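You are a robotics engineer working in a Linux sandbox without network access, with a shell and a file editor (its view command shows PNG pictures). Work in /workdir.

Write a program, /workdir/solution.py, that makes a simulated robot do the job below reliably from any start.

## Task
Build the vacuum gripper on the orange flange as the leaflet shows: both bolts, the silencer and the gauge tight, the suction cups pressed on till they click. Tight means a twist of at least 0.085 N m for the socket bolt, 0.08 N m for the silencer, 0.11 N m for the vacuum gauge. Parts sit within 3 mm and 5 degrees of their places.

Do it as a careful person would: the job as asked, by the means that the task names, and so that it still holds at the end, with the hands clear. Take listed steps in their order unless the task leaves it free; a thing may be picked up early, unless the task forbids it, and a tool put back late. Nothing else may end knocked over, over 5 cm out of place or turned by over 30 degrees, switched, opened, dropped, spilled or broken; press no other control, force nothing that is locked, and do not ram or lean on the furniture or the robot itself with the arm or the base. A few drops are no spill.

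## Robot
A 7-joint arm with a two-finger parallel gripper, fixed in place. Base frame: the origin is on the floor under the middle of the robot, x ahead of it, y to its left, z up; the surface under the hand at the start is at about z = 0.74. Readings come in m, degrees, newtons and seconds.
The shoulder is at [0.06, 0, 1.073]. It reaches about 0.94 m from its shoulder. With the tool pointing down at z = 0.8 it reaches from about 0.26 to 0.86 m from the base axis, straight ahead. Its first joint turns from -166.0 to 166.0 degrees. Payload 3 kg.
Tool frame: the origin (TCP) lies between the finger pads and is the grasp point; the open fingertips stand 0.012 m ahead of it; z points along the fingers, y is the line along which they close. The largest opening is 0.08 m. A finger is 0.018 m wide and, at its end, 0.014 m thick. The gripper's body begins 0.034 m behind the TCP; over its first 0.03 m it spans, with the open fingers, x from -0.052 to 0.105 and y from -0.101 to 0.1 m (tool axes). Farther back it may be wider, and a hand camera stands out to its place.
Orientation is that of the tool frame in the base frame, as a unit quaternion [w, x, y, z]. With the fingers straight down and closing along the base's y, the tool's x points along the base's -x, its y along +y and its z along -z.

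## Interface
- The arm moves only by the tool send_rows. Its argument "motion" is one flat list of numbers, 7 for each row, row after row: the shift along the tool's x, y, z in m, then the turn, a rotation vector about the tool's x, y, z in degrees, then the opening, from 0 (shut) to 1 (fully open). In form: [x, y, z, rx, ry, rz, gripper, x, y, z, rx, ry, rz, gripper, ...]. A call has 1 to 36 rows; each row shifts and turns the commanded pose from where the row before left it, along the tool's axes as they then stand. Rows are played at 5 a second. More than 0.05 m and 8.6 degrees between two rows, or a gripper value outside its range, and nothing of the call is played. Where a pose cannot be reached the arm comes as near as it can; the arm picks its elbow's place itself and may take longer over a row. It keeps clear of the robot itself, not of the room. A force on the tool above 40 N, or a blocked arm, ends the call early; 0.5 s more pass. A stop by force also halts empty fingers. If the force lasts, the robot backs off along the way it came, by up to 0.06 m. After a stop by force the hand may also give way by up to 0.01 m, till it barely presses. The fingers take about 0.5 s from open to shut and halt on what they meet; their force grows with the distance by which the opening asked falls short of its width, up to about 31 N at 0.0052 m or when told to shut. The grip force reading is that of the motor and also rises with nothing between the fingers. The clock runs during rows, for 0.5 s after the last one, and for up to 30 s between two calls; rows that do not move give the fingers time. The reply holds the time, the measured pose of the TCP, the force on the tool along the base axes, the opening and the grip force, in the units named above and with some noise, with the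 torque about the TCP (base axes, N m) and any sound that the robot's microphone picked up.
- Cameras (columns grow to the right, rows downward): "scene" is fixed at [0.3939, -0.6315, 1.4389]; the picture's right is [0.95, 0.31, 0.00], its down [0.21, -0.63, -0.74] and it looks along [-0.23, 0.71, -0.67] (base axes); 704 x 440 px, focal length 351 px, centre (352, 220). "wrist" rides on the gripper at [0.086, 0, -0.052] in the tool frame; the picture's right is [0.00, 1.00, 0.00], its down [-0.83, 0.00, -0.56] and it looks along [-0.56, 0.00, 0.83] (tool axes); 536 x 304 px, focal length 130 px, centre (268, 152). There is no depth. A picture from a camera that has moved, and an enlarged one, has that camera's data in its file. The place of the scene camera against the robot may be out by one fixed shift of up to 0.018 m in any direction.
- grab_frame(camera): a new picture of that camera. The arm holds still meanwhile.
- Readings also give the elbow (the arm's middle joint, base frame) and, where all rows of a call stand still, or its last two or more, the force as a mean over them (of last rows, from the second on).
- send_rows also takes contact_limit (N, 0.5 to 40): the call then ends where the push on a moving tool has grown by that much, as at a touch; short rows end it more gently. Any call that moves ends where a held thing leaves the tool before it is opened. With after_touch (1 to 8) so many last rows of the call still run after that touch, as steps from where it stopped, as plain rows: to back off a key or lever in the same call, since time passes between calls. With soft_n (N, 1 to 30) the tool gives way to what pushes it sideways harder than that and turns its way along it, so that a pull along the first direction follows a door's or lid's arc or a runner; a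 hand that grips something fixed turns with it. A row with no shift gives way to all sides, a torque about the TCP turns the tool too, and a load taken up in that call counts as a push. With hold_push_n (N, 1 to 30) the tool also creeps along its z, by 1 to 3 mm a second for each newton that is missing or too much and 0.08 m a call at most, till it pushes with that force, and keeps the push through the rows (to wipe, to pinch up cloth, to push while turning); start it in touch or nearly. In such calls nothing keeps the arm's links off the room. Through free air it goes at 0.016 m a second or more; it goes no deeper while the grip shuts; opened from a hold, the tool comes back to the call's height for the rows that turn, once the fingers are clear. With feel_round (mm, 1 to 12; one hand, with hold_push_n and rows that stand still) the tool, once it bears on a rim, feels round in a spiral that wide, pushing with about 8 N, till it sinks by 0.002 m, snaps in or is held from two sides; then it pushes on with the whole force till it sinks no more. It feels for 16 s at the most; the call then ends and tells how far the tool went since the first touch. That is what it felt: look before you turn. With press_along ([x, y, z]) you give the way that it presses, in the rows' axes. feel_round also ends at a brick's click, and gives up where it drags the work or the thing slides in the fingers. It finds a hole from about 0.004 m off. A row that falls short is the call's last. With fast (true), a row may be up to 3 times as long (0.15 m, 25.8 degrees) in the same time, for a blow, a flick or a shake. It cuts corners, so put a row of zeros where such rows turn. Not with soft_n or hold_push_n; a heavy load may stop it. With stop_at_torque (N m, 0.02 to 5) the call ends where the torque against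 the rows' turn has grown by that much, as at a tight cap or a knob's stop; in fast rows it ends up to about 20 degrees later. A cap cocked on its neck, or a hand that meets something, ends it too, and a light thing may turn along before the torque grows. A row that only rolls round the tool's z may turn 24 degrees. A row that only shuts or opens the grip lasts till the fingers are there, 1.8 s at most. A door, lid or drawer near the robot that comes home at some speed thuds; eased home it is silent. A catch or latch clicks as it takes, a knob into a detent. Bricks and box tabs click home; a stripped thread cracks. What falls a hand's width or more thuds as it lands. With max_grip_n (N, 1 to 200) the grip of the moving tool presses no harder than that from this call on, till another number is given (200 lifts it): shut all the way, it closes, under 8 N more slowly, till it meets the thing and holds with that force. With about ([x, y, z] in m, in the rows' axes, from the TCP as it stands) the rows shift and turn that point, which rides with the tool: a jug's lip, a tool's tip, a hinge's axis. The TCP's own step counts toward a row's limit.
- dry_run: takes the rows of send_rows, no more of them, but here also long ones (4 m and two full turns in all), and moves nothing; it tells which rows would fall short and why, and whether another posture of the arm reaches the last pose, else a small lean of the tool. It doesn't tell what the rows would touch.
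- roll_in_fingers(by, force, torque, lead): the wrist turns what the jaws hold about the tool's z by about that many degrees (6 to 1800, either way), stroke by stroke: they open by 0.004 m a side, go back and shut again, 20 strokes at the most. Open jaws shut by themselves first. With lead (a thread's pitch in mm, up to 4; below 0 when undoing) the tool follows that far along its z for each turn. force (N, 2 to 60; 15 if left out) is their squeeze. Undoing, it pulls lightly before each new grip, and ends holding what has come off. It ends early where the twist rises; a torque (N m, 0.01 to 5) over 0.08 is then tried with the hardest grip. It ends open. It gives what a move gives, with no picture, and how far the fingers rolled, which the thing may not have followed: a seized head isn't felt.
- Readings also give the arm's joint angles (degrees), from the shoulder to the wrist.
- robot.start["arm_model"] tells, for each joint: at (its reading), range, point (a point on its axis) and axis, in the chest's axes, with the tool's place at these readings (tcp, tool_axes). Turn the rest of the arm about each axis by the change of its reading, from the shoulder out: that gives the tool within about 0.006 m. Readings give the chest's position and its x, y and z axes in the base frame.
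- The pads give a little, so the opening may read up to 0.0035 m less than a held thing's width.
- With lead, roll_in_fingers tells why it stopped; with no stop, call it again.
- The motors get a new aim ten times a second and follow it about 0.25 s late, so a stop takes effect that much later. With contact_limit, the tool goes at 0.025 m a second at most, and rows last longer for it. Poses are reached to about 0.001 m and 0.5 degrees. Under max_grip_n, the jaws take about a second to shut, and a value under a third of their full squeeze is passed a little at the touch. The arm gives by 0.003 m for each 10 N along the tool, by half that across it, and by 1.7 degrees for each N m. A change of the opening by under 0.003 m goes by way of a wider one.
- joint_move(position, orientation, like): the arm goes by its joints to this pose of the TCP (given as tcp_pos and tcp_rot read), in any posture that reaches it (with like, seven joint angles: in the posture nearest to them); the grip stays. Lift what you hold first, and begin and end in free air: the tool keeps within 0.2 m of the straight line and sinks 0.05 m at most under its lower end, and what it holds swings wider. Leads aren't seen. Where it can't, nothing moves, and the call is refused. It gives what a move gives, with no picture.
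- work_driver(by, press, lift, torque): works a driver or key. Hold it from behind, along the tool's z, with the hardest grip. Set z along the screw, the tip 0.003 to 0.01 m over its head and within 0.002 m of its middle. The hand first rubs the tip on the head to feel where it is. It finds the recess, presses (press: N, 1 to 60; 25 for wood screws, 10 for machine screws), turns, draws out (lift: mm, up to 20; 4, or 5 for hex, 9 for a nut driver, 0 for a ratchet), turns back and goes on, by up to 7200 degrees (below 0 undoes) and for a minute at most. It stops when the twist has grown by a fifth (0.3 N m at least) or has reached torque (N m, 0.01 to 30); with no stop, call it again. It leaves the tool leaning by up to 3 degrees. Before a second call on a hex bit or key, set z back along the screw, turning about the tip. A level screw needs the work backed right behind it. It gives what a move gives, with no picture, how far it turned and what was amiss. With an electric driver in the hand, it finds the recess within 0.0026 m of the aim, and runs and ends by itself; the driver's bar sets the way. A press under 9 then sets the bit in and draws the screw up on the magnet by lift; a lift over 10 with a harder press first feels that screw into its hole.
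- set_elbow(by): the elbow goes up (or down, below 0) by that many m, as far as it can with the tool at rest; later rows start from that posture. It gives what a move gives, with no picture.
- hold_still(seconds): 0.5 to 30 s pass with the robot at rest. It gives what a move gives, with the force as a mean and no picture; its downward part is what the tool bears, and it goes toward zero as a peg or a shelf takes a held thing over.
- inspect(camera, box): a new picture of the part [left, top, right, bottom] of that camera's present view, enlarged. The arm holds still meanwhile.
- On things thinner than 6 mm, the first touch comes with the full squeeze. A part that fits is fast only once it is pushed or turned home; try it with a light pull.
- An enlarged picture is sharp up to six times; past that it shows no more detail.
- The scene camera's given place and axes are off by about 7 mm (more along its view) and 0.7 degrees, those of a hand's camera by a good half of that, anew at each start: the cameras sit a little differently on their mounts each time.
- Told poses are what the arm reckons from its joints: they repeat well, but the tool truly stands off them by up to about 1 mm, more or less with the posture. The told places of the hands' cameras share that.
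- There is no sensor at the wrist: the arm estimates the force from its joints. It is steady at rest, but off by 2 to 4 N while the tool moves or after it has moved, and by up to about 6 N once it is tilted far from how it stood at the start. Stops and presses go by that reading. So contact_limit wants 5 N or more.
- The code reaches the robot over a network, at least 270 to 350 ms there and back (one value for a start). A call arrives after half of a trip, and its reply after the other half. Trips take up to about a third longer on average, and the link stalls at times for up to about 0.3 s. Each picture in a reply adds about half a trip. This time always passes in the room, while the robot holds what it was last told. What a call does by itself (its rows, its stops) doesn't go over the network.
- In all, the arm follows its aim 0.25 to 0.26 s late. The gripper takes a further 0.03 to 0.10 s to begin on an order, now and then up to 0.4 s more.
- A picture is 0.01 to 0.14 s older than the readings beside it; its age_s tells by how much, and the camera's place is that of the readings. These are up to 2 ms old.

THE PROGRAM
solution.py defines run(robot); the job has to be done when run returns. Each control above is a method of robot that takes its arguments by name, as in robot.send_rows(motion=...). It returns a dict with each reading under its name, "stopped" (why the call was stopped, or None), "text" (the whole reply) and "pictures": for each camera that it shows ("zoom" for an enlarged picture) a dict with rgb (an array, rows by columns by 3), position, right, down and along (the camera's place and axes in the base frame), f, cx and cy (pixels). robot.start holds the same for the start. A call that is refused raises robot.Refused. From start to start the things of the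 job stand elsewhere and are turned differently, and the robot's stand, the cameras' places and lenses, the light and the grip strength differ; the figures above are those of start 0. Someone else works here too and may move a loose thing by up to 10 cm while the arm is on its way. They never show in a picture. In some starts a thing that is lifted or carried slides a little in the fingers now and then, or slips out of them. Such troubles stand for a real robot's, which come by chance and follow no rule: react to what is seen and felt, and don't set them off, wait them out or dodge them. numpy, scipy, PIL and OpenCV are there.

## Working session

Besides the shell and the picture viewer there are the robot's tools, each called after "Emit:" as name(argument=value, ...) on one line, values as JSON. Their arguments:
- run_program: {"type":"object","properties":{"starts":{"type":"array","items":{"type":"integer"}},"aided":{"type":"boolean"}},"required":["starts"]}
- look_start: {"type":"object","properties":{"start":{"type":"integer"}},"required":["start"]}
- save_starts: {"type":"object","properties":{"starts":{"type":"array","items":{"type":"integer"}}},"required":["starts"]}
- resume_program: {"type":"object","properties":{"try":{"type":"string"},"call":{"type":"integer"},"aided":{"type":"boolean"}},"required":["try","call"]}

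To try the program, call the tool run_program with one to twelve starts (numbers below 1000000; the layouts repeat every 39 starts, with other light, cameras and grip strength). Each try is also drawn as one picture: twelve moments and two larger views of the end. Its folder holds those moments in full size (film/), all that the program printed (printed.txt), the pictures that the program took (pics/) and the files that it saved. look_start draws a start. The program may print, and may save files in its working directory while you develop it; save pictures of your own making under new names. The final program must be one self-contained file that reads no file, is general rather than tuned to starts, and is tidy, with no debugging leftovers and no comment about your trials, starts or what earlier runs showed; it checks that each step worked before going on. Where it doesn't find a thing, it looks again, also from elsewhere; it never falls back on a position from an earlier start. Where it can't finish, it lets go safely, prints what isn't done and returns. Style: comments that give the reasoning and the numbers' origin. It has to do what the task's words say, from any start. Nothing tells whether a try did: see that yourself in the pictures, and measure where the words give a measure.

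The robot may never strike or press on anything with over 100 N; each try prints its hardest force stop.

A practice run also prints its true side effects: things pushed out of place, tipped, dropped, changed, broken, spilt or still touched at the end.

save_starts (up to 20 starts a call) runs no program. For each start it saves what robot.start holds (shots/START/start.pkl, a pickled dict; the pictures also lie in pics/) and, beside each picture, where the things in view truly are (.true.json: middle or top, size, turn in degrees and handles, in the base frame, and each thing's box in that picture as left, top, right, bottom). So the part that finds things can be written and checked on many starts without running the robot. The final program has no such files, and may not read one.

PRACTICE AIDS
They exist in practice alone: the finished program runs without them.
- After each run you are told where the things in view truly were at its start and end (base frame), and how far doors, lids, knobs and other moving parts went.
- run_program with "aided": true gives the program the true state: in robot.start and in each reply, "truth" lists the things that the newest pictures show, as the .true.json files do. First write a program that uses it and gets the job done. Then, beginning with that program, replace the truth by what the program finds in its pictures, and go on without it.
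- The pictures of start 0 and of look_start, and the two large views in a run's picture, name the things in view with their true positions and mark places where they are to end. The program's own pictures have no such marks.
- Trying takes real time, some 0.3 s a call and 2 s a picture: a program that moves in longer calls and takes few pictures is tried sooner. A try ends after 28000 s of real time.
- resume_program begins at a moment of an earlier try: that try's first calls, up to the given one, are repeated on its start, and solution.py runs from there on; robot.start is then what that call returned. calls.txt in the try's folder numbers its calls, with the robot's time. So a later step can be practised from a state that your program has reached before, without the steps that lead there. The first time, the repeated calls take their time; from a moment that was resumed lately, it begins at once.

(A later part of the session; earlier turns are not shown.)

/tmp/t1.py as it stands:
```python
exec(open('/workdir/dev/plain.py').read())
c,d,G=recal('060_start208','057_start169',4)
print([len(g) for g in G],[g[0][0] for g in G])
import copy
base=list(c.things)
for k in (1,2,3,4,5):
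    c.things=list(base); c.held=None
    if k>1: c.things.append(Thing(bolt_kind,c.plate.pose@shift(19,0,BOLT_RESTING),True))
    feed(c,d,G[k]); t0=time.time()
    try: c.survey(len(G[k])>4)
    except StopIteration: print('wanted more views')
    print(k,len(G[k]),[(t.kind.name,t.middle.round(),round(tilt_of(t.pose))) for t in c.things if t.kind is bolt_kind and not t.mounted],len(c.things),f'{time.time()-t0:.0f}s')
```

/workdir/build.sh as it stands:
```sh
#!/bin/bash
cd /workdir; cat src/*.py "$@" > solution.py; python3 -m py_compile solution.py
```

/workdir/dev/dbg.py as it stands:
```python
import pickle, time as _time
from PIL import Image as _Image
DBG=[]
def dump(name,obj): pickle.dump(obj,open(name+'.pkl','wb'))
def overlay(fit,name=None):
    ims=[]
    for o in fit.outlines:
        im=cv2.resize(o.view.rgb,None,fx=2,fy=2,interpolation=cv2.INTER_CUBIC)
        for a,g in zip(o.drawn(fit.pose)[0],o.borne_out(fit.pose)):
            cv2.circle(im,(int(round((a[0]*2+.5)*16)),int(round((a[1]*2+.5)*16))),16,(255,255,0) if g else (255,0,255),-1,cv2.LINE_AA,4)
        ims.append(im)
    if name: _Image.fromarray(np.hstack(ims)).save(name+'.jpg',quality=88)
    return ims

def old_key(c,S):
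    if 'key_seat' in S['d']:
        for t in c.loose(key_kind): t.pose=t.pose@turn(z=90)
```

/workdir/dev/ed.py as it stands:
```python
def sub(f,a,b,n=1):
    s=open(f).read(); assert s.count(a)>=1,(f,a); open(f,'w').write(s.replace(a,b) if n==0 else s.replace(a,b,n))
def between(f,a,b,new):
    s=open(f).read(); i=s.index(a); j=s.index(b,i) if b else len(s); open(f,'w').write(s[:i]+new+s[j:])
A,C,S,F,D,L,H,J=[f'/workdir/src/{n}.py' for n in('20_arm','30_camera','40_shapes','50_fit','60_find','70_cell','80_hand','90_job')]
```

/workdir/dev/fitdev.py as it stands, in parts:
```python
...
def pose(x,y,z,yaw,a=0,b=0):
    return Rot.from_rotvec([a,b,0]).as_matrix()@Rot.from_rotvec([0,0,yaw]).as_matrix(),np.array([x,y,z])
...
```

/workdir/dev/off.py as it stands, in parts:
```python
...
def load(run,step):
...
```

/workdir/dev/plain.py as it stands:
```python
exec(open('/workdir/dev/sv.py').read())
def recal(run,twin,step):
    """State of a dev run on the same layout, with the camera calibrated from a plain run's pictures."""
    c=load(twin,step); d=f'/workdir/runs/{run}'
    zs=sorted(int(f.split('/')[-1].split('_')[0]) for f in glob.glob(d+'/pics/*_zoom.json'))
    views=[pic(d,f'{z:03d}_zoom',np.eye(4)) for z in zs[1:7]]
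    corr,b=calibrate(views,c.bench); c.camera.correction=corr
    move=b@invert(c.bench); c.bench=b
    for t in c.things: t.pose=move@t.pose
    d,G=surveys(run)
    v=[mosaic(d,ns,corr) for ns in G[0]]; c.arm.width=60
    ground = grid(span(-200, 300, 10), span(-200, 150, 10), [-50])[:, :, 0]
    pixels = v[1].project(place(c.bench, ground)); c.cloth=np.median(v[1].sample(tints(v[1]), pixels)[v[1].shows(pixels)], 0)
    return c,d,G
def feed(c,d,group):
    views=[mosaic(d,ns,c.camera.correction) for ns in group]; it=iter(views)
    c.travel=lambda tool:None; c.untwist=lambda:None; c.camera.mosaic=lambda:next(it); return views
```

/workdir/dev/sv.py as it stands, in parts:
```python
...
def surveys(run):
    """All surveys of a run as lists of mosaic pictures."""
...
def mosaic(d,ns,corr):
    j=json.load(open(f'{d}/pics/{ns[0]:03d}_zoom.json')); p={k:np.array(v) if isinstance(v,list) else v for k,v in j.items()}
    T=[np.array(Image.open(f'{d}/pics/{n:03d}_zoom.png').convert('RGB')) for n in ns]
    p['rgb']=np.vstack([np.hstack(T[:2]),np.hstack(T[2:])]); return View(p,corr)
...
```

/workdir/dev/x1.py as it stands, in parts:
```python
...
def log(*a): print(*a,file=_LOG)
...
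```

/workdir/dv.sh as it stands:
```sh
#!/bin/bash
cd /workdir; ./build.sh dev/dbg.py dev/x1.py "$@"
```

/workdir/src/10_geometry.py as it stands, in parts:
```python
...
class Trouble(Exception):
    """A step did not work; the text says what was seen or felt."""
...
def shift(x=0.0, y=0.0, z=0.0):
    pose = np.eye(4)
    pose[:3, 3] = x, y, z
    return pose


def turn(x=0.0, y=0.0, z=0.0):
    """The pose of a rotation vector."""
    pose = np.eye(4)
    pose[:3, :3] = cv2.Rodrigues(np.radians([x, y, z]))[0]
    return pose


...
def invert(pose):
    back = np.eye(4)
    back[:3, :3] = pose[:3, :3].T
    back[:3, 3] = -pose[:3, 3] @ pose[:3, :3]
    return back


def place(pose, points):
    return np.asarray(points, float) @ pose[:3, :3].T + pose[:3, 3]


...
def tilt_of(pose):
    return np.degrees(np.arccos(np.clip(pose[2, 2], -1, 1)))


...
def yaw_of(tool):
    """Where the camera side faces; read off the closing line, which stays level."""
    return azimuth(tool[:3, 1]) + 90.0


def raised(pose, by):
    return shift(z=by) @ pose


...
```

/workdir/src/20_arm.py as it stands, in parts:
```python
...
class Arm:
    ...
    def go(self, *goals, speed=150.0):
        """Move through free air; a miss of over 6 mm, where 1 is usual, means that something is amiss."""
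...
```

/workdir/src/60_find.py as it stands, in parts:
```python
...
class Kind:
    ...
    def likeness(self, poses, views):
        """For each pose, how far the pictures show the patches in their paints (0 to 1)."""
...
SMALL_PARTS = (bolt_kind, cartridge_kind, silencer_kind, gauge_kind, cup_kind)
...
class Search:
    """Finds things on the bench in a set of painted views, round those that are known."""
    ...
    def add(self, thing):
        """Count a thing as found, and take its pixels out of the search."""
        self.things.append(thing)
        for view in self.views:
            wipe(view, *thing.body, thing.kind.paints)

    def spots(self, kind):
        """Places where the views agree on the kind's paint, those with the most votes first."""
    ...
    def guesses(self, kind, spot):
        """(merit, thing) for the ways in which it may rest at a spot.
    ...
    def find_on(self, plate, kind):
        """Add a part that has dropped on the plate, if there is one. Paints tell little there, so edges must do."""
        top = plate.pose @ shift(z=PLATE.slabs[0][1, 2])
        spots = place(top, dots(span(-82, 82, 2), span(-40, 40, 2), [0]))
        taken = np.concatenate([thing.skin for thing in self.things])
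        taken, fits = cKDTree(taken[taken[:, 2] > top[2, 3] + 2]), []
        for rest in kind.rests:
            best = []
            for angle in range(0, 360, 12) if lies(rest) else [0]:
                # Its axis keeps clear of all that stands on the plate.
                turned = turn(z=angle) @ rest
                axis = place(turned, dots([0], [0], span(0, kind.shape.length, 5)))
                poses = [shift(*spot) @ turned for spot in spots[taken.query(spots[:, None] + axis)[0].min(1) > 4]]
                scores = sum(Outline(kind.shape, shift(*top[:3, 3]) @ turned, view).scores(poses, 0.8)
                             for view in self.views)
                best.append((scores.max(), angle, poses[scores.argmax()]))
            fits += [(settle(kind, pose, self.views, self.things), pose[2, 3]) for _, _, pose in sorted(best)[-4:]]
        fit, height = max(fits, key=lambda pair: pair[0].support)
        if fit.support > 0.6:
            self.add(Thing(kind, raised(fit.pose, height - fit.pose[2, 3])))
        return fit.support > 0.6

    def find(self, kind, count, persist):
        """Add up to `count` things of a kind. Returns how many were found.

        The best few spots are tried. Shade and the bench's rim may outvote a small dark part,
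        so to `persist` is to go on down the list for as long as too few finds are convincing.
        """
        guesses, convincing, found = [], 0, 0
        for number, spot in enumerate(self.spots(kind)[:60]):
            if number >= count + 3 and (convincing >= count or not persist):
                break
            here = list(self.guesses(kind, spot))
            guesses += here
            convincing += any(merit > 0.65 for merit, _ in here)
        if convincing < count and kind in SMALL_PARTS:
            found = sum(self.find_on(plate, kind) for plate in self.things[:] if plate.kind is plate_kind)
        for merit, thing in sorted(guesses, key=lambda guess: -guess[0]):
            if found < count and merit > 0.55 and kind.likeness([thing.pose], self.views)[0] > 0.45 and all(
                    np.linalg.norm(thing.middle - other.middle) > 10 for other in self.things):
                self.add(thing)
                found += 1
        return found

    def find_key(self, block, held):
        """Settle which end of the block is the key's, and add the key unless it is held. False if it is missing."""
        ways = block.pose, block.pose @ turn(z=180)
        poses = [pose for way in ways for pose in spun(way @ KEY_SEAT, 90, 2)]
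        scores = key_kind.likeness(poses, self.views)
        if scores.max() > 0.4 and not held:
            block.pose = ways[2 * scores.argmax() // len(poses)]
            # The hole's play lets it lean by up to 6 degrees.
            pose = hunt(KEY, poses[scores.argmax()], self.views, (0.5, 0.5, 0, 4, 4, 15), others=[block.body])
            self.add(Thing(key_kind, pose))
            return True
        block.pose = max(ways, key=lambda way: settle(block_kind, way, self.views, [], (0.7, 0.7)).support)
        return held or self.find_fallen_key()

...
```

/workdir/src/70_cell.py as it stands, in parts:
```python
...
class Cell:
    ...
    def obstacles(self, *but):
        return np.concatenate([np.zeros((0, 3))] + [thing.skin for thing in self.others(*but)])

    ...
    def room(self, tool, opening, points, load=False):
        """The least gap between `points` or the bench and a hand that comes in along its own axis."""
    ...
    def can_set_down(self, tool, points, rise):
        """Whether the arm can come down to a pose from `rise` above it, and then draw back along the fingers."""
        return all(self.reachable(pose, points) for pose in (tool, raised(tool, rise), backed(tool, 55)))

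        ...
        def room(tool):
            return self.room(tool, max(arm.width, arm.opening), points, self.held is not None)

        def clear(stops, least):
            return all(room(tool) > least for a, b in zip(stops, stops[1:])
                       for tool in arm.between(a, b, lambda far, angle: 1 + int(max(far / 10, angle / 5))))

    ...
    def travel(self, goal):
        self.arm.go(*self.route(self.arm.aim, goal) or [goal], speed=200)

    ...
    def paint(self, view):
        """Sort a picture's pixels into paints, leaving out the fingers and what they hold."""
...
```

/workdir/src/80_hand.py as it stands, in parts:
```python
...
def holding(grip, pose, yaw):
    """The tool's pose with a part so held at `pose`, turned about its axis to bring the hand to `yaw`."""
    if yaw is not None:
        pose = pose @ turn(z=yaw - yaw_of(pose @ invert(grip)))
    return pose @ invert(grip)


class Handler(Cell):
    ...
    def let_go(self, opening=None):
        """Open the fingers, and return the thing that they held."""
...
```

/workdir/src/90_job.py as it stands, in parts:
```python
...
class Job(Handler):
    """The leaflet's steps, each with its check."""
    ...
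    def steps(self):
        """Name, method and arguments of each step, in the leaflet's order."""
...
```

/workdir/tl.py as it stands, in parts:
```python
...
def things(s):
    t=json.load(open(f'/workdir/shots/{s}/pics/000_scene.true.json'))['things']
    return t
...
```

View /tmp/a.png

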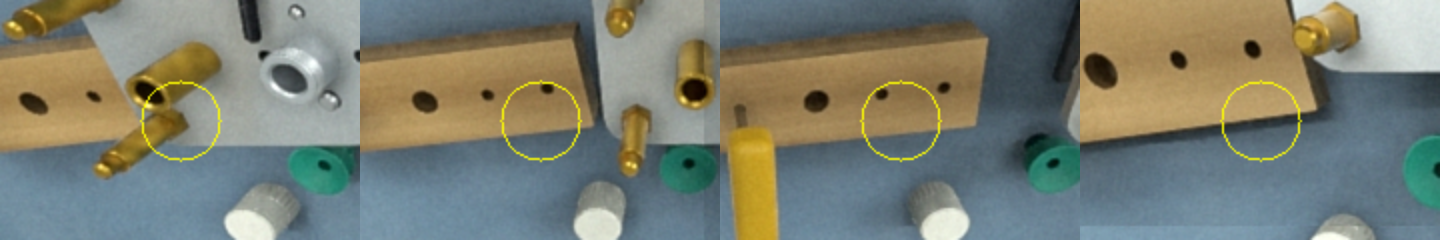

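```bash
cd /workdir; cat > /tmp/p.py <<'E'
exec(open('/workdir/dev/ed.py').read())
between(D,'''        guesses, convincing, found = [], 0, 0''','''    def find_key(''','''        guesses, convincing, before = [], 0, len(self.things)

        def missing():
            return len(self.things) - before < count

        def accept(least):
            for merit, thing in sorted(guesses, key=lambda guess: -guess[0]):
                if missing() and merit > least and kind.likeness([thing.pose], self.views)[0] > 0.45 and all(
                        np.linalg.norm(thing.middle - other.middle) > 10 for other in self.things):
                    self.add(thing)

        for number, spot in enumerate(self.spots(kind)[:60]):
            if number >= count + 3 and (convincing >= count or not persist):
                break
            here = list(self.guesses(kind, spot))
            guesses += here
            convincing += any(merit > 0.65 for merit, _ in here)
        # A line of shade may pass for a bolt at up to 0.7, so the built-in plate is searched before doubtful finds count.
        accept(0.8)
        for plate in [thing for thing in self.things if thing.kind is plate_kind and thing.mounted]:
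            if missing() and kind in SMALL_PARTS:
                self.find_on(plate, kind)
        accept(0.55)
        return len(self.things) - before

''')
sub(D,'''        return fit.support > 0.6

    def find(''','''
    def find(''')
sub(D,"# A line of shade may pass for a bolt at up to 0.7, so the built-in plate is searched before doubtful finds count.","# A line of shade may reach 0.7 as a bolt, so the built-in plate is searched before doubtful finds count.")
E
python3 /tmp/p.py; python3 /tmp/t1.py
cat > dev/fp.py <<'E'
exec(open('/workdir/dev/sv.py').read())
os_=settle; SUP=[]
def settle(*a,**k):
    f=os_(*a,**k); SUP.append((f.support,place(f.pose,a[0].middle),tilt_of(f.pose))); return f
runs=[d for d in sorted(glob.glob('/workdir/runs/0[45][017]_*')) if os.path.exists(d+'/state15.pkl')]
for d in runs[int(sys.argv[1])::2]:
    run=os.path.basename(d); steps=[]; st=0
    for l in open(d+'/log.txt'):
        if l.startswith('===='): st=int(l.split()[1])
        if l.startswith('> survey'): steps.append(st)
    dd,G=surveys(run)
    if len(G)!=len(steps): continue
    ks=[k for k,s in enumerate(steps) if s>=4]
    if not ks: continue
    k=ks[-1]; c=load(run,steps[k]); c.arm.width=60; c.held=None
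    views=[c.paint(mosaic(dd,ns,c.camera.correction)) for ns in G[k][:4]]
    out=[]
    for kind in SMALL_PARTS:
        s=Search.__new__(Search); s.views=views; s.things=[t for t in c.things if t.mounted]; SUP.clear(); s.find_on(c.plate,kind)
        b=max(SUP,key=lambda x:x[0]); out.append(f'{kind.name[-4:]} {b[0]:.2f}'+(f' {place(invert(c.plate.pose),b[1]).round()} {b[2]:.0f}' if b[0]>.5 else ''))
    print(run,steps[k],' | '.join(out),flush=True)
E
(timeout 420 python3 dev/fp.py 0 > /tmp/fp0.txt 2>&1 &) ; timeout 420 python3 dev/fp.py 1 > /tmp/fp1.txt 2>&1; cat /tmp/fp0.txt /tmp/fp1.txt
```

```text
[4, 4, 4, 4, 50, 4, 10] [25, 202, 300, 333, 361, 646, 677]
1 4 [('socket bolt', array([343., 445., 756.]), 0), ('socket bolt', array([467., 467., 815.]), 86)] 17 22s
2 4 [('socket bolt', array([466., 467., 815.]), 86)] 17 21s
3 4 [('socket bolt', array([466., 467., 815.]), 86)] 17 22s
4 50 [('socket bolt', array([466., 467., 815.]), 86)] 17 71s
5 4 [('socket bolt', array([466., 468., 815.]), 86)] 17 18s
040_start118 6 bolt 0.42 | idge 0.39 | ncer 0.31 | auge 0.32 |  cup 0.32
040_start120 15 bolt 0.32 | idge 0.39 | ncer 0.36 | auge 0.25 |  cup 0.28
041_start123 15 bolt 0.46 | idge 0.39 | ncer 0.41 | auge 0.35 |  cup 0.37
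041_start131 15 bolt 0.40 | idge 0.43 | ncer 0.43 | auge 0.27 |  cup 0.38
050_start135 16 bolt 0.46 | idge 0.40 | ncer 0.38 | auge 0.35 |  cup 0.37
050_start137 15 bolt 0.39 | idge 0.45 | ncer 0.36 | auge 0.35 |  cup 0.33
051_start144 16 bolt 0.42 | idge 0.41 | ncer 0.35 | auge 0.39 |  cup 0.30
051_start146 16 bolt 0.41 | idge 0.35 | ncer 0.40 | auge 0.36 |  cup 0.34
051_start150 5 bolt 0.43 | idge 0.31 | ncer 0.35 | auge 0.37 |  cup 0.30
040_start111 17 bolt 0.48 | idge 0.39 | ncer 0.41 | auge 0.32 |  cup 0.31
040_start113 17 bolt 0.45 | idge 0.52 [11. 31. 13.] 90 | ncer 0.32 | auge 0.37 |  cup 0.35
040_start117 11 bolt 0.42 | idge 0.41 | ncer 0.34 | auge 0.36 |  cup 0.33
040_start121 16 bolt 0.38 | idge 0.51 [46. 31. 13.] 90 | ncer 0.38 | auge 0.33 |  cup 0.37
050_start134 15 bolt 0.35 | idge 0.43 | ncer 0.42 | auge 0.25 |  cup 0.32
051_start149 15 bolt 0.37 | idge 0.36 | ncer 0.38 | auge 0.31 |  cup 0.38
057_start169 15 bolt 0.35 | idge 0.37 | ncer 0.31 | auge 0.26 |  cup 0.32
057_start171 11 bolt 0.45 | idge 0.45 | ncer 0.37 | auge 0.37 |  cup 0.35
057_start173 15 bolt 0.47 | idge 0.46 | ncer 0.49 | auge 0.34 |  cup 0.40
```

```bash
cd /workdir; cat > dev/e_drop.py <<'E'
_ins=Job.insert; DROPPED={}; _rng=np.random.default_rng()
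def _insert(self,base,seat,entry,yaw,force):
    kind=self.held.kind
    if kind in SMALL_PARTS and DROPPED.get(kind.name,0)<(2 if kind is bolt_kind else 1) and self.plate:
        DROPPED[kind.name]=DROPPED.get(kind.name,0)+1
        pts=self.obstacles()
        for _ in range(3000):
            l=(_rng.uniform(-70,70),_rng.uniform(-30,30),7+_rng.uniform(4,22)); y=_rng.uniform(0,360)
            tool=holding(self.grip,self.plate.pose@shift(*l),y)
            tool=shift(*tool[:3,3])@turn(z=yaw_of(tool))@turn(y=_rng.uniform(-25,25))@turn(z=-yaw_of(tool))@shift(*-tool[:3,3])@tool
            if self.room(tool,self.grasp.opening,pts,True)>2 and self.room(raised(tool,20),self.grasp.opening,pts,True)>2 and self.can_set_down(tool,pts,60): break
        else: return _ins(self,base,seat,entry,yaw,force)
        log('DROP',kind.name,np.round(l))
        self.travel(raised(tool,40)); self.arm.go(tool,speed=40); t=self.let_go(self.grasp.opening); self.things.remove(t)
        raise Trouble('practice drop')
    return _ins(self,base,seat,entry,yaw,force)
Job.insert=_insert
_fo=Search.find_on
def _find_on(self,plate,kind):
    n=len(self.things); _fo(self,plate,kind)
    log('  find_on',kind.name,[(place(invert(plate.pose),t.middle).round(),round(tilt_of(t.pose))) for t in self.things[n:]])
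Search.find_on=_find_on
E
./dv.sh dev/e_drop.py
```

```text
(no output)
```

Emit:
run_program(starts=[208,179,180,202])

```text
start 208: the program ran to its end; ended at 1649 s after 759 calls; force stops 1, the hardest at 40 N; side effects: none; picture: runs/061_start208/film.png
truly, at the start (base frame, m): adapter disc middle [0.274, 0.527, 0.747], turned 150.0 degrees; gripper plate middle [0.291, 0.705, 0.764], turned 36.0 degrees; ejector cartridge middle [0.479, 0.314, 0.758], turned -56.0 degrees; socket bolt middle [0.343, 0.446, 0.756], turned -28.0 degrees; socket bolt middle [0.388, 0.459, 0.756], turned -111.0 degrees; silencer middle [0.632, 0.511, 0.753], turned 37.0 degrees; vacuum gauge middle [0.561, 0.621, 0.753], turned 134.0 degrees; suction cup middle [0.49, 0.612, 0.753], turned 154.0 degrees; suction cup middle [0.389, 0.558, 0.753], turned 79.0 degrees; suction cup middle [0.569, 0.52, 0.753], turned -6.0 degrees; suction cup middle [0.783, 0.367, 0.753], turned 161.0 degrees
truly, at the end (base frame, m): gripper plate middle [0.473, 0.495, 0.827], turned -45.0 degrees; ejector cartridge middle [0.479, 0.314, 0.758], turned -56.0 degrees; silencer middle [0.632, 0.511, 0.753], turned 37.0 degrees; vacuum gauge middle [0.561, 0.621, 0.753], turned 134.0 degrees; suction cup middle [0.516, 0.677, 0.752], turned 160.0 degrees; suction cup middle [0.262, 0.523, 0.753], turned 49.0 degrees; suction cup middle [0.569, 0.52, 0.753], turned -6.0 degrees; suction cup middle [0.783, 0.367, 0.753], turned 161.0 degrees; drilled block middle [0.624, 0.408, 0.751], turned -38.0 degrees; hex key middle [0.461, 0.517, 0.861], turned 80.0 degrees; peg board middle [0.576, 0.315, 0.747], turned -45.0 degrees; leaflet middle [0.76, 0.655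, 0.873], turned -53.0 degrees
putting in bolt 1: practice drop
putting in bolt 1: practice drop
putting in bolt 1: the suction cup has been moved
tightening bolt 2: the arm did not get where it was sent (it fell short)
tightening bolt 2: the arm did not get where it was sent (stopped in row 4: the held thing left the tool; the commanded pose is now the measured one)
tightening bolt 2: the hand cannot get hold of the hex key
tightening bolt 2: the hand cannot get hold of the hex key
tightening bolt 2: the hand cannot get hold of the hex key
tightening bolt 2: the hand cannot get hold of the hex key
Not done: tightening bolt 2, putting the key back, the ejector cartridge, the silencer, the vacuum gauge, suction cup 1, suction cup 2, suction cup 3, suction cup 4

start 179: the program ran to its end; ended at 1479 s after 715 calls; force stops 0; side effects: none; picture: runs/061_start179/film.png
truly, at the start (base frame, m): adapter disc middle [0.329, 0.422, 0.747], turned 28.0 degrees; gripper plate middle [0.344, 0.614, 0.764], turned -121.0 degrees; ejector cartridge middle [0.463, 0.55, 0.758], turned -67.0 degrees; socket bolt middle [0.462, 0.342, 0.756], turned -6.0 degrees; socket bolt middle [0.571, 0.246, 0.756], turned 159.0 degrees; silencer middle [0.636, 0.153, 0.753], turned -82.0 degrees; vacuum gauge middle [0.481, 0.306, 0.753], turned -132.0 degrees; suction cup middle [0.824, 0.196, 0.753], turned 18.0 degrees; suction cup middle [0.607, 0.519, 0.753], turned -108.0 degrees; suction cup middle [0.665, 0.456, 0.753], turned -55.0 degrees; suction cup middle [0.528, 0.273, 0.753], turned 79.0 degrees; gauge stand middle [0.474, 0.601, 0.745], turned -45.0 degrees; peg board middle [0.612, 0.279, 0.747], turned -45.0 degrees; hex key middle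 [0.696, 0.291, 0.793], turned -63.0 degrees; drilled block middle [0.673, 0.336, 0.751], turned -63.0 degrees
truly, at the end (base frame, m): gripper plate middle [0.509, 0.46, 0.827], turned -45.0 degrees; ejector cartridge middle [0.479, 0.468, 0.817], turned -130.0 degrees; socket bolt middle [0.496, 0.473, 0.801], turned -28.0 degrees; silencer middle [0.636, 0.153, 0.753], turned -82.0 degrees; vacuum gauge middle [0.481, 0.306, 0.753], turned -132.0 degrees; suction cup middle [0.824, 0.196, 0.753], turned 18.0 degrees; suction cup middle [0.607, 0.519, 0.753], turned -108.0 degrees; suction cup middle [0.665, 0.456, 0.753], turned -55.0 degrees; suction cup middle [0.528, 0.273, 0.753], turned 79.0 degrees; hex key middle [0.695, 0.292, 0.793], turned -63.0 degrees; drilled block middle [0.672, 0.336, 0.751], turned -63.0 degrees; peg board middle [0.612, 0.279, 0.747], turned -45.0 degrees
putting in bolt 1: practice drop
putting in bolt 1: practice drop
the ejector cartridge: practice drop
the ejector cartridge: the hand cannot get at the ejector cartridge
the ejector cartridge: the hand cannot get at the ejector cartridge
the ejector cartridge: the hand cannot get at the ejector cartridge
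the ejector cartridge: the hand cannot get at the ejector cartridge
the ejector cartridge: the hand cannot get at the ejector cartridge
Not done: the ejector cartridge, the silencer, the vacuum gauge, suction cup 1, suction cup 2, suction cup 3, suction cup 4

start 180: the program ran to its end; ended at 1925 s after 986 calls; force stops 0; side effects: none; picture: runs/061_start180/film.png
truly, at the start (base frame, m): adapter disc middle [0.388, 0.314, 0.747], turned -176.0 degrees; gripper plate middle [0.396, 0.477, 0.764], turned -43.0 degrees; ejector cartridge middle [0.653, 0.313, 0.758], turned -173.0 degrees; socket bolt middle [0.415, 0.621, 0.756], turned 88.0 degrees; silencer middle [0.298, 0.423, 0.753], turned -138.0 degrees; vacuum gauge middle [0.57, 0.526, 0.753], turned 130.0 degrees; suction cup middle [0.563, 0.123, 0.753], turned -8.0 degrees; suction cup middle [0.477, 0.251, 0.753], turned -34.0 degrees; suction cup middle [0.498, 0.342, 0.761], turned -50.0 degrees; suction cup middle [0.513, 0.203, 0.753], turned -40.0 degrees
truly, at the end (base frame, m): gripper plate middle [0.509, 0.389, 0.827], turned -46.0 degrees; socket bolt middle [0.496, 0.402, 0.801], turned 177.0 degrees; socket bolt middle [0.522, 0.376, 0.801], turned 54.0 degrees; silencer middle [0.509, 0.389, 0.837], turned 120.0 degrees; vacuum gauge middle [0.541, 0.357, 0.85], turned 30.0 degrees; suction cup middle [0.44, 0.419, 0.857], turned 22.0 degrees; suction cup middle [0.578, 0.359, 0.857], turned -15.0 degrees; suction cup middle [0.48, 0.459, 0.857], turned -99.0 degrees; suction cup middle [0.538, 0.319, 0.857], turned -24.0 degrees; gauge stand middle [0.474, 0.53, 0.745], turned -45.0 degrees; leaflet middle [0.69, 0.636, 0.873], turned -38.0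 degrees; peg board middle [0.612, 0.209, 0.747], turned -45.0 degrees; hex key middle [0.763, 0.279, 0.793], turned -42.0 degrees; drilled block middle [0.728, 0.315, 0.751], turned -43.0 degrees
putting in bolt 1: practice drop
putting in bolt 1: practice drop
the ejector cartridge: practice drop
the silencer: practice drop
the vacuum gauge: practice drop
suction cup 1: practice drop
The gripper is built.

start 202: the program ran to its end; ended at 2304 s after 1127 calls; force stops 0; side effects: none; picture: runs/061_start202/film.png
truly, at the start (base frame, m): adapter disc middle [0.289, 0.575, 0.747], turned 92.0 degrees; gripper plate middle [0.249, 0.813, 0.764], turned -145.0 degrees; ejector cartridge middle [0.33, 0.493, 0.758], turned -18.0 degrees; silencer middle [0.71, 0.474, 0.753], turned 74.0 degrees; vacuum gauge middle [0.488, 0.625, 0.753], turned -177.0 degrees; suction cup middle [0.411, 0.501, 0.761], turned 66.0 degrees; suction cup middle [0.611, 0.493, 0.753], turned -147.0 degrees; suction cup middle [0.393, 0.409, 0.753], turned 131.0 degrees; suction cup middle [0.447, 0.327, 0.753], turned 27.0 degrees; hex key middle [0.574, 0.418, 0.793], turned -51.0 degrees; peg board middle [0.506, 0.385, 0.747], turned -45.0 degrees; drilled block middle [0.542, 0.457, 0.751], turned -51.0 degrees; gauge stand middle [0.368, 0.707, 0.745], turned -45.0 degrees
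truly, at the end (base frame, m): gripper plate middle [0.403, 0.566, 0.827], turned -45.0 degrees; socket bolt middle [0.39, 0.579, 0.801], turned -12.0 degrees; socket bolt middle [0.416, 0.552, 0.801], turned 174.0 degrees; silencer middle [0.403, 0.566, 0.837], turned -83.0 degrees; vacuum gauge middle [0.435, 0.534, 0.85], turned -121.0 degrees; suction cup middle [0.373, 0.635, 0.857], turned 53.0 degrees; suction cup middle [0.473, 0.536, 0.857], turned -19.0 degrees; suction cup middle [0.433, 0.497, 0.857], turned 139.0 degrees; suction cup middle [0.334, 0.595, 0.857], turned 51.0 degrees; gauge stand middle [0.368, 0.707, 0.745], turned -45.0 degrees; hex key middle [0.573, 0.417, 0.793], turned -51.0 degrees; drilled block middle [0.542, 0.457, 0.751], turned -51.0 degrees; peg board middle [0.506, 0.385, 0.747], turned -45.0 degrees; leaflet middle [0.583, 0.815, 0.873], turned -39.0 degrees
putting in bolt 1: practice drop
putting in bolt 1: practice drop
the ejector cartridge: practice drop
the ejector cartridge: the arm did not get where it was sent (stopped in row 16: the held thing left the tool; the commanded pose is now the measured one)
the silencer: practice drop
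the vacuum gauge: practice drop
suction cup 1: practice drop
The gripper is built.
```

```bash
cd /workdir; grep -E "DROP|find_on.*array|TROUBLE" runs/061_start{179,180,202}/log.txt | cut -c1-150 | sed 's/runs.061_start//; s/.log.txt//' | head -60; awk '/==== 7/,0' runs/061_start208/log.txt | cut -c1-260 | head -60
```

```text
179:DROP socket bolt [29. 23. 20.]
179:!! TROUBLE practice drop ['work', 'attempt', 'set_bolt', 'mount']
179:  find_on socket bolt [(array([38., 25., 11.]), 86)]
179:DROP socket bolt [-18.  13.  15.]
179:!! TROUBLE practice drop ['work', 'attempt', 'set_bolt', 'mount']
179:  find_on socket bolt [(array([38., 25., 11.]), 86)]
179:  find_on socket bolt [(array([38., 25., 11.]), 86)]
179:  find_on socket bolt [(array([-24.,   7.,  11.]), 86)]
179:DROP ejector cartridge [ -3. -19.  27.]
179:!! TROUBLE practice drop ['work', 'attempt', 'fit_cartridge', 'mount']
179:  find_on ejector cartridge [(array([-27., -16.,  13.]), 90)]
179:!! TROUBLE the hand cannot get at the ejector cartridge ['attempt', 'fit_cartridge', 'mount', 'fetch']
179:  find_on ejector cartridge [(array([-27., -15.,  13.]), 90)]
179:  find_on ejector cartridge [(array([-27., -16.,  13.]), 90)]
179:!! TROUBLE the hand cannot get at the ejector cartridge ['attempt', 'fit_cartridge', 'mount', 'fetch']
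179:  find_on ejector cartridge [(array([-28., -16.,  13.]), 90)]
179:  find_on ejector cartridge [(array([-28., -16.,  13.]), 90)]
179:!! TROUBLE the hand cannot get at the ejector cartridge ['attempt', 'fit_cartridge', 'mount', 'fetch']
179:  find_on ejector cartridge [(array([-28., -16.,  13.]), 90)]
179:  find_on ejector cartridge [(array([-28., -16.,  13.]), 90)]
179:!! TROUBLE the hand cannot get at the ejector cartridge ['attempt', 'fit_cartridge', 'mount', 'fetch']
179:  find_on ejector cartridge [(array([-27., -16.,  13.]), 90)]
179:  find_on ejector cartridge [(array([-28., -16.,  13.]), 90)]
179:!! TROUBLE the hand cannot get at the ejector cartridge ['attempt', 'fit_cartridge', 'mount', 'fetch']
180:DROP socket bolt [  9. -26.  25.]
180:!! TROUBLE practice drop ['work', 'attempt', 'set_bolt', 'mount']
180:  find_on socket bolt [(array([ 21., -31.,  11.]), 86)]
180:DROP socket bolt [-15.  21.  27.]
180:!! TROUBLE practice drop ['work', 'attempt', 'set_bolt', 'mount']
180:  find_on socket bolt [(array([ 21., -31.,  11.]), 86)]
180:  find_on socket bolt [(array([ 21., -31.,  11.]), 86)]
180:DROP ejector cartridge [-23.  22.  19.]
180:!! TROUBLE practice drop ['work', 'attempt', 'fit_cartridge', 'mount']
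180:  find_on ejector cartridge [(array([-28.,  20.,  25.]), 0)]
180:DROP silencer [ 23. -24.  28.]
180:!! TROUBLE practice drop ['attempt', 'fit_silencer', 'screw_on', 'mount']
180:  find_on silencer [(array([ 17., -24.,  20.]), 0)]
180:DROP vacuum gauge [-34. -14.  25.]
180:!! TROUBLE practice drop ['attempt', 'fit_gauge', 'screw_on', 'mount']
180:DROP suction cup [-66.   3.  28.]
180:!! TROUBLE practice drop ['work', 'attempt', 'press_cup', 'mount']
202:DROP socket bolt [-60.  -3.  12.]
202:!! TROUBLE practice drop ['work', 'attempt', 'set_bolt', 'mount']
202:DROP socket bolt [ 32. -26.  28.]
202:!! TROUBLE practice drop ['work', 'attempt', 'set_bolt', 'mount']
202:  find_on socket bolt [(array([ 42., -20.,  11.]), 86)]
202:  find_on socket bolt [(array([ 42., -20.,  11.]), 86)]
202:  find_on socket bolt [(array([-65.,  12.,  11.]), 86)]
202:DROP ejector cartridge [-46. -29.  25.]
202:!! TROUBLE practice drop ['work', 'attempt', 'fit_cartridge', 'mount']
202:  find_on ejector cartridge [(array([-62., -11.,  13.]), 90)]
202:!! TROUBLE the arm did not get where it was sent (stopped in row 16: the held thing left the tool; the commanded pose is now
202:!! TROUBLE the ejector cartridge is not in the fingers as it should be ['work', 'attempt', 'recover', 'check_grip']
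202:DROP silencer [-22. -30.  22.]
202:!! TROUBLE practice drop ['attempt', 'fit_silencer', 'screw_on', 'mount']
202:  find_on silencer [(array([-21., -29.,  20.]), 0)]
202:DROP vacuum gauge [-24.  18.  25.]
202:!! TROUBLE practice drop ['attempt', 'fit_gauge', 'screw_on', 'mount']
202:  find_on vacuum gauge [(array([-31.,  29.,  18.]), 55)]
202:DROP suction cup [-32. -18.  28.]
==== 7 tightening bolt 2 t=982 call=512 [  18.   31.   35.  102.  -20.   56. -142.]
 o133 check_grip KEY 0.99 [ 2.3  0.5  1.4  0.4 -1.5  0.2]
> bring gripper plate t=982 call=513
 o134 check_grip KEY 0.96 [-0.4 -2.5  1.4 -1.7  0.2  0.2]
 o135 bring PLATE 0.85 [-0.2 -0.2 -0.   0.   0.   0.1]
 o136 check_grip KEY 0.90 [-0.4 -2.6  1.3 -1.8  0.2  0.2]
 o137 bring PLATE 0.85 [ 0.1  0.1 -0.   0.   0.  -0. ]
  home_in [-0.05  0.11 -0.09] 7.6s
 o138 check_grip KEY 0.96 [-0.3 -2.8  1.3 -1.9  0.1  0.1]
  t=1076.8 work_driver {'by': 3600, 'press': 10, 'lift': 5, 'torque': 0.25} 
     tcp_pos: [0.4601, 0.5056, 0.9058]; wrist_force: [-0.6, 0.6, -1.2]; moment: [-0.13, 0.06, 0.0]; width: 0.0177; grasp_force: 20.0; turned: 481.0
 o139 check_grip KEY 0.93 [-0.4  3.5  1.7  2.4  0.3 -0.1]
  home_in [ 0.38 -0.46  0.  ] 3.7s
  t=1137.0 work_driver {'by': 3600, 'press': 10, 'lift': 5, 'torque': 0.25} STOP:the twist has grown
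     tcp_pos: [0.4613, 0.506, 0.8973]; wrist_force: [-1.5, 1.7, 0.5]; moment: [-0.15, -0.17, 0.09]; width: 0.0177; grasp_force: 20.6; turned: 741.0; stopped: the twist has grown
 o140 check_grip KEY 0.82 [-0.9  1.8  2.2  1.2  0.7  0.4]
  home_in [-0.26  0.2   0.27] 3.6s
  t=1206.6 work_driver {'by': 3600, 'press': 10, 'lift': 5, 'torque': 0.25} STOP:the bit has found no recess
     tcp_pos: [0.458, 0.5079, 0.8969]; wrist_force: [0.1, 0.7, 0.2]; mean force: [0.14, 0.66, 2.09]; moment: [-0.18, 0.06, 0.16]; width: 0.0184; grasp_force: 19.8; turned: 0.0; stopped: the bit has found no recess
!! TROUBLE the arm did not get where it was sent (it fell short) ['run', 'work', 'attempt', 'tighten_bolt']
> recover  t=1209 call=542
  t=1212.5 send_rows {} STOP:stopped in row 4: the force on the tool passed its limit at 
     tcp_pos: [0.457, 0.5067, 0.9054]; wrist_force: [0.8, 0.3, 1.6]; moment: [-0.14, -0.01, 0.36]; width: 0.0184; grasp_force: 19.4; stops so far: 1, the hardest at 40 N
!! TROUBLE the arm did not get where it was sent (stopped in row 4: the force on the tool passed its limit at 40 N (the readings are from after the stop); the commanded pose is now the measured one) ['work', 'attempt', 'recover', 'withdraw']
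 o141 check_grip KEY 0.52 [ 0.1 -1.1 -0.1 -0.6 -0.1  0.4]
 o142 check_grip KEY 0.88 [ 1.  -0.7  0.3 -0.4 -0.3 -0.7]
> survey t=1212
  t=1215.0 send_rows {} STOP:stopped in row 4: the held thing left the tool; the commande
     tcp_pos: [0.456, 0.507, 0.969]; wrist_force: [-0.6, 0.9, 1.4]; moment: [-0.21, 0.09, 0.08]; width: 0.0; grasp_force: 15.3; stops so far: 1, the hardest at 40 N
!! TROUBLE the arm did not get where it was sent (stopped in row 4: the held thing left the tool; the commanded pose is now the measured one) ['attempt', 'recover', 'survey', 'travel']
> recover  t=1215 call=546
  t=1216.8 hold_still {'seconds': 1.0} 
     tcp_pos: [0.456, 0.5063, 0.9664]; wrist_force: [0.5, -0.1, 0.5]; mean force: [0.09, -0.11, 0.9]; moment: [0.05, 0.06, -0.02]; width: 0.0; grasp_force: 15.2; stops so far: 1, the hardest at 40 N
  t=1218.6 send_rows {} 
     tcp_pos: [0.4552, 0.5064, 1.0062]; wrist_force: [-0.3, 0.5, 0.4]; moment: [-0.13, 0.12, -0.01]; width: 0.0; grasp_force: 14.4; stops so far: 1, the hardest at 40 N
!! TROUBLE the hex key is not in the fingers as it should be ['work', 'attempt', 'recover', 'check_grip']
  t=1220.2 send_rows {} 
     tcp_pos: [0.4552, 0.5065, 1.0061]; wrist_force: [-0.1, 1.0, 0.4]; mean force: [-0.14, 0.79, 0.41]; moment: [-0.28, 0.12, 0.05]; width: 0.0595; grasp_force: 0.0; stops so far: 1, the hardest at 40 N
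> survey t=1220
  t=1224.4 send_rows {} 
     tcp_pos: [0.3323, 0.5943, 1.0201]; wrist_force: [0.7, -0.3, 1.1]; moment: [0.06, 0.11, 0.11]; width: 0.0595; grasp_force: 0.1; stops so far: 1, the hardest at 40 N
  t=1228.4 send_rows {} 
     tcp_pos: [0.4802, 0.4448, 1.0201]; wrist_force: [-0.7, 1.7, 0.6]; moment: [-0.37, -0.06, 0.07]; width: 0.0595; grasp_force: 0.1; stops so far: 1, the hardest at 40 N
  t=1233.0 send_rows {} 
     tcp_pos: [0.6271, 0.2969, 1.0208]; wrist_force: [-0.4, 1.1, 0.0]; moment: [-0.09, -0.03, 0.17]; width: 0.0595; grasp_force: 0.0; stops so far: 1, the hardest at 40 N
  t=1237.1 send_rows {} 
     tcp_pos: [0.5419, 0.5622, 1.021]; wrist_force: [0.0, 0.0, 1.0]; moment: [-0.09, -0.06, 0.2]; width: 0.0595; grasp_force: 0.1; stops so far: 1, the hardest at 40 N
 o143 find_fallen_key KEY 0.75 [-0.  -0.2 -0.4 -0.2  0.1  0.3]
  find_on vacuum gauge []
  t=1271.6 send_rows {} 
     tcp_pos: [0.3575, 0.6791, 1.0194]; wrist_force: [0.0, 0.6, 0.6]; moment: [-0.1, 0.09, 0.11]; width: 0.0595; grasp_force: 0.1; stops so far: 1, the hardest at 40 N
  t=1275.6 send_rows {} 
     tcp_pos: [0.1488, 0.6371, 1.0204]; wrist_force: [-0.7, -0.1, 0.2]; moment: [-0.11, 0.03, 0.06]; width: 0.0595; grasp_force: 0.2; stops so far: 1, the hardest at 40 N
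  t=1280.4 send_rows {} 
     tcp_pos: [0.3099, 0.4176, 1.02]; wrist_force: [-0.1, 0.3, 0.3]; moment: [-0.07, 0.0, 0.05]; width: 0.0595; grasp_force: 0.1; stops so far: 1, the hardest at 40 N
  t=1284.4 send_rows {} 
     tcp_pos: [0.4865, 0.2396, 1.0211]; wrist_force: [0.1, 0.5, 0.7]; moment: [-0.32, 0.09, 0.13]; width: 0.0595; grasp_force: 0.1; stops so far: 1, the hardest at 40 N
  t=1288.3 send_rows {} 
     tcp_pos: [0.6627, 0.1194, 1.0216]; wrist_force: [0.0, 0.1, 0.3]; moment: [-0.09, 0.08, 0.14]; width: 0.0595; grasp_force: 0.1; stops so far: 1, the hardest at 40 N
  t=1292.5 send_rows {} 
```

```bash
cd /workdir; grep -h "work_driver" runs/0[3-6]*/log.txt | sed 's/.*torque.: [0-9.]*}//' | sort | uniq -c | sort -rn; grep -h -A3 "work_driver.*no recess" runs/0[3-6]*/log.txt | cut -c1-230 | head -70; sed -n 532,547p runs/061_start208/calls.txt | tr '\n' ';'; python3 - <<'E'
from PIL import Image
import glob
fs=[glob.glob(f'/workdir/runs/061_start208/o{n}_*')[0] for n in (139,140,141,142)]
ims=[Image.open(f) for f in fs]
for i in ims: i.thumbnail((700,400))
o=Image.new('RGB',(1400,800))
for k,i in enumerate(ims): o.paste(i,((k%2)*700,(k//2)*400))
o.save('/tmp/a.png')
E
```

```text
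    475  STOP:the twist has grown
    382  
     26  STOP:the bit has found no recess
      1  STOP:the held thing left the tool; the commanded pose is now the 
      1  STOP:it turns freely and follows no thread
  t=308.1 work_driver {'by': 3600, 'press': 10, 'lift': 5, 'torque': 0.25} STOP:the bit has found no recess
     tcp_pos: [0.4521, 0.5179, 0.9258]; wrist_force: [-0.8, 0.6, -0.4]; mean force: [-1.03, 0.07, 0.49]; moment: [0.19, 0.13, -0.01]; width: 0.017; grasp_force: 25.7; turned: 351.0; stopped: the bit has found no recess
 o76 check_grip KEY 0.69 [-0.09  0.53 -0.48 -0.22 -0.3  -0.55]
 o77 check_grip KEY 0.91 [ 0.07 -0.05  0.28  0.   -0.08  0.8 ]
--
  t=469.4 work_driver {'by': 3600, 'press': 10, 'lift': 5, 'torque': 0.25} STOP:the bit has found no recess
     tcp_pos: [0.452, 0.4455, 0.9072]; wrist_force: [-1.2, -0.5, 7.0]; mean force: [-1.1, 0.22, 5.59]; moment: [-0.04, -0.09, -0.18]; width: 0.0178; grasp_force: 22.3; turned: 0.0; stopped: the bit has found no recess
 o98 check_grip KEY 0.92 [ 0.03 -0.08 -0.45 -0.32  0.85  0.41]
  home_in [-0.53 -0.32  0.25] 1.3s
  t=525.5 work_driver {'by': 3600, 'press': 10, 'lift': 5, 'torque': 0.25} STOP:the bit has found no recess
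     tcp_pos: [0.4532, 0.4476, 0.9064]; wrist_force: [-0.6, 0.3, 8.0]; mean force: [-0.61, 0.23, 6.66]; moment: [-0.02, -0.06, -0.05]; width: 0.0178; grasp_force: 21.5; turned: 0.0; stopped: the bit has found no recess
 o99 check_grip KEY 0.98 [ 0.03 -0.08 -0.65 -0.19  1.74  0.42]
  home_in [0.49 0.25 0.23] 1.3s
--
  t=779.1 work_driver {'by': 3600, 'press': 10, 'lift': 5, 'torque': 0.25} STOP:the bit has found no recess
     tcp_pos: [0.4218, 0.4653, 0.9063]; wrist_force: [0.9, 1.6, 0.7]; mean force: [0.38, 0.88, 4.36]; moment: [-0.27, -0.07, -0.19]; width: 0.0178; grasp_force: 21.7; turned: 0.0; stopped: the bit has found no recess
 o109 check_grip KEY 0.87 [-0.04 -0.1  -1.09 -0.11  2.11  0.4 ]
  home_in [-0.27  0.47 -0.36] 1.3s
--
  t=740.4 work_driver {'by': 3600, 'press': 10, 'lift': 5, 'torque': 0.25} STOP:the bit has found no recess
     tcp_pos: [0.4238, 0.5439, 0.9014]; wrist_force: [0.1, -0.4, 0.7]; mean force: [0.76, -0.84, 1.81]; moment: [0.17, 0.09, -0.06]; width: 0.0178; grasp_force: 26.1; turned: 0.0; stopped: the bit has found no recess
 o98 check_grip KEY 0.91 [ 0.09  0.18  0.34 -0.42  1.4  -0.29]
  home_in [0.34 0.34 0.67] 1.2s
--
  t=1051.9 work_driver {'by': 3600, 'press': 10, 'lift': 5, 'torque': 0.25} STOP:the bit has found no recess
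     tcp_pos: [0.4355, 0.483, 0.8993]; wrist_force: [-0.5, -0.3, 0.3]; mean force: [-0.39, -0.18, 3.48]; moment: [-0.3, -0.24, 0.03]; width: 0.0176; grasp_force: 21.0; turned: 0.0; stopped: the bit has found no recess
 o95 check_grip KEY 0.91 [ 0.13  0.01 -0.    0.16  0.34 -0.01]
  home_in [ 0.12  0.43 -0.23] 1.2s
--
  t=1115.3 work_driver {'by': 3600, 'press': 10, 'lift': 5, 'torque': 0.25} STOP:the bit has found no recess
     tcp_pos: [0.4364, 0.4828, 0.9035]; wrist_force: [-0.7, -1.6, 4.8]; mean force: [-0.65, -0.53, 5.13]; moment: [-0.3, -0.18, -0.21]; width: 0.0176; grasp_force: 20.4; turned: 0.0; stopped: the bit has found no recess
 o97 check_grip KEY 0.89 [ 0.14 -0.01 -0.02  0.37  0.56  0.1 ]
> bring drilled block t=1119 call=274
--
  t=575.8 work_driver {'by': 3600, 'press': 10, 'lift': 5, 'torque': 0.25} STOP:the bit has found no recess
     tcp_pos: [0.3192, 0.5085, 0.9012]; wrist_force: [-1.3, 2.2, -0.3]; mean force: [-0.15, 0.67, 4.19]; moment: [-0.3, 0.04, 0.14]; width: 0.0178; grasp_force: 22.9; turned: 240.0; stopped: the bit has found no recess
 o100 check_grip KEY 0.92 [ 0.08 -0.13 -0.62 -0.36  2.44 -0.3 ]
  home_in [-0.06 -0.51 -0.04] 1.2s
--
  t=693.2 work_driver {'by': 3600, 'press': 10, 'lift': 5, 'torque': 0.25} STOP:the bit has found no recess
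     tcp_pos: [0.3195, 0.5048, 0.9034]; wrist_force: [-1.8, 0.9, 1.1]; mean force: [-0.24, 0.16, 4.26]; moment: [-0.24, -0.11, -0.08]; width: 0.0175; grasp_force: 23.3; turned: 0.0; stopped: the bit has found no recess
 o102 check_grip KEY 0.82 [-0.03 -0.1  -0.65 -0.43  2.   -0.17]
 o103 check_grip KEY 0.92 [ 0.04  0.01 -0.01 -0.13  0.31  0.17]
--
  t=689.7 work_driver {'by': 3600, 'press': 10, 'lift': 5, 'torque': 0.25} STOP:the bit has found no recess
     tcp_pos: [0.4613, 0.5078, 0.9009]; wrist_force: [0.2, -1.4, 0.4]; mean force: [0.95, -1.87, 0.33]; moment: [0.26, 0.07, 0.09]; width: 0.0178; grasp_force: 21.2; turned: 0.0; stopped: the bit has found no recess
 o96 check_grip KEY 0.99 [ 0.    0.12  0.13 -0.27 -0.54 -0.03]
  home_in [0.12 0.69 0.22] 4.0s
--
  t=564.9 work_driver {'by': 3600, 'press': 10, 'lift': 5, 'torque': 0.25} STOP:the bit has found no recess
     tcp_pos: [0.6831, -0.0027, 0.9066]; wrist_force: [-1.5, -0.8, 0.9]; mean force: [-0.06, -0.34, 2.94]; moment: [-0.05, -0.31, 0.09]; width: 0.0175; grasp_force: 38.6; turned: 0.0; stopped: the bit has found no recess
 o102 check_grip KEY 0.94 [-0.03 -0.29 -0.01 -0.03 -0.44  0.21]
  home_in [-0.19 -0.68 -0.53] 3.7s
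--
  t=393.0 work_driver {'by': 3600, 'press': 10, 'lift': 5, 'torque': 0.25} STOP:the bit has found no recess
     tcp_pos: [0.6848, -0.0031, 0.902]; wrist_force: [0.7, -1.7, 0.0]; mean force: [0.18, -0.5, 2.48]; moment: [0.28, -0.11, 0.04]; width: 0.0175; grasp_force: 38.8; turned: 0.0; stopped: the bit has found no recess
 o72 check_grip KEY 0.90 [-0.11  0.02 -0.12 -0.28 -0.07  0.04]
  home_in [-0.23 -0.17  0.55] 1.3s
--
  t=556.2 work_driver {'by': 3600, 'press': 10, 'lift': 5, 'torque': 0.25} STOP:the bit has found no recess
     tcp_pos: [0.4957, 0.4038, 0.9037]; wrist_force: [1.3, 0.6, 1.8]; mean force: [0.62, 2.36, 2.94]; moment: [-0.08, 0.26, -0.04]; width: 0.0175; grasp_force: 28.9; turned: 0.0; stopped: the bit has found no recess
 o89 check_grip KEY 0.94 [-0.02  0.34 -0.42 -0.48  0.24  0.27]
  home_in [-0.38  0.17 -0.34] 1.2s
--
  t=547.1 work_driver {'by': 3600, 'press': 10, 'lift': 5, 'torque': 0.25} STOP:the bit has found no recess
     tcp_pos: [0.533, 0.5028, 0.9076]; wrist_force: [1.4, -1.0, 1.3]; mean force: [1.28, -1.32, 3.16]; moment: [0.03, 0.08, 0.11]; width: 0.0176; grasp_force: 39.0; turned: 0.0; stopped: the bit has found no recess
 o79 check_grip KEY 0.97 [ 0.01 -0.26  0.01 -0.47  0.54 -0.1 ]
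  home_in [ 0.03  0.64 -0.16] 1.3s
--
  t=597.5 work_driver {'by': 3600, 'press': 10, 'lift': 5, 'torque': 0.25} STOP:the bit has found no recess
532 1083.6 s send_rows;533 1137.0 s work_driver;534 1138.2 s send_rows;535 1138.5 s inspect;536 1139.9 s send_rows;537 1141.1 s send_rows;538 1142.3 s send_rows;539 1143.5 s send_rows;540 1206.6 s work_driver;541 1207.9 s send_rows;542 1209.2 s hold_still;543 1211.0 s hold_still;544 1212.5 s send_rows;545 1212.8 s inspect;546 1215.0 s send_rows;547 1216.8 s hold_still;
```

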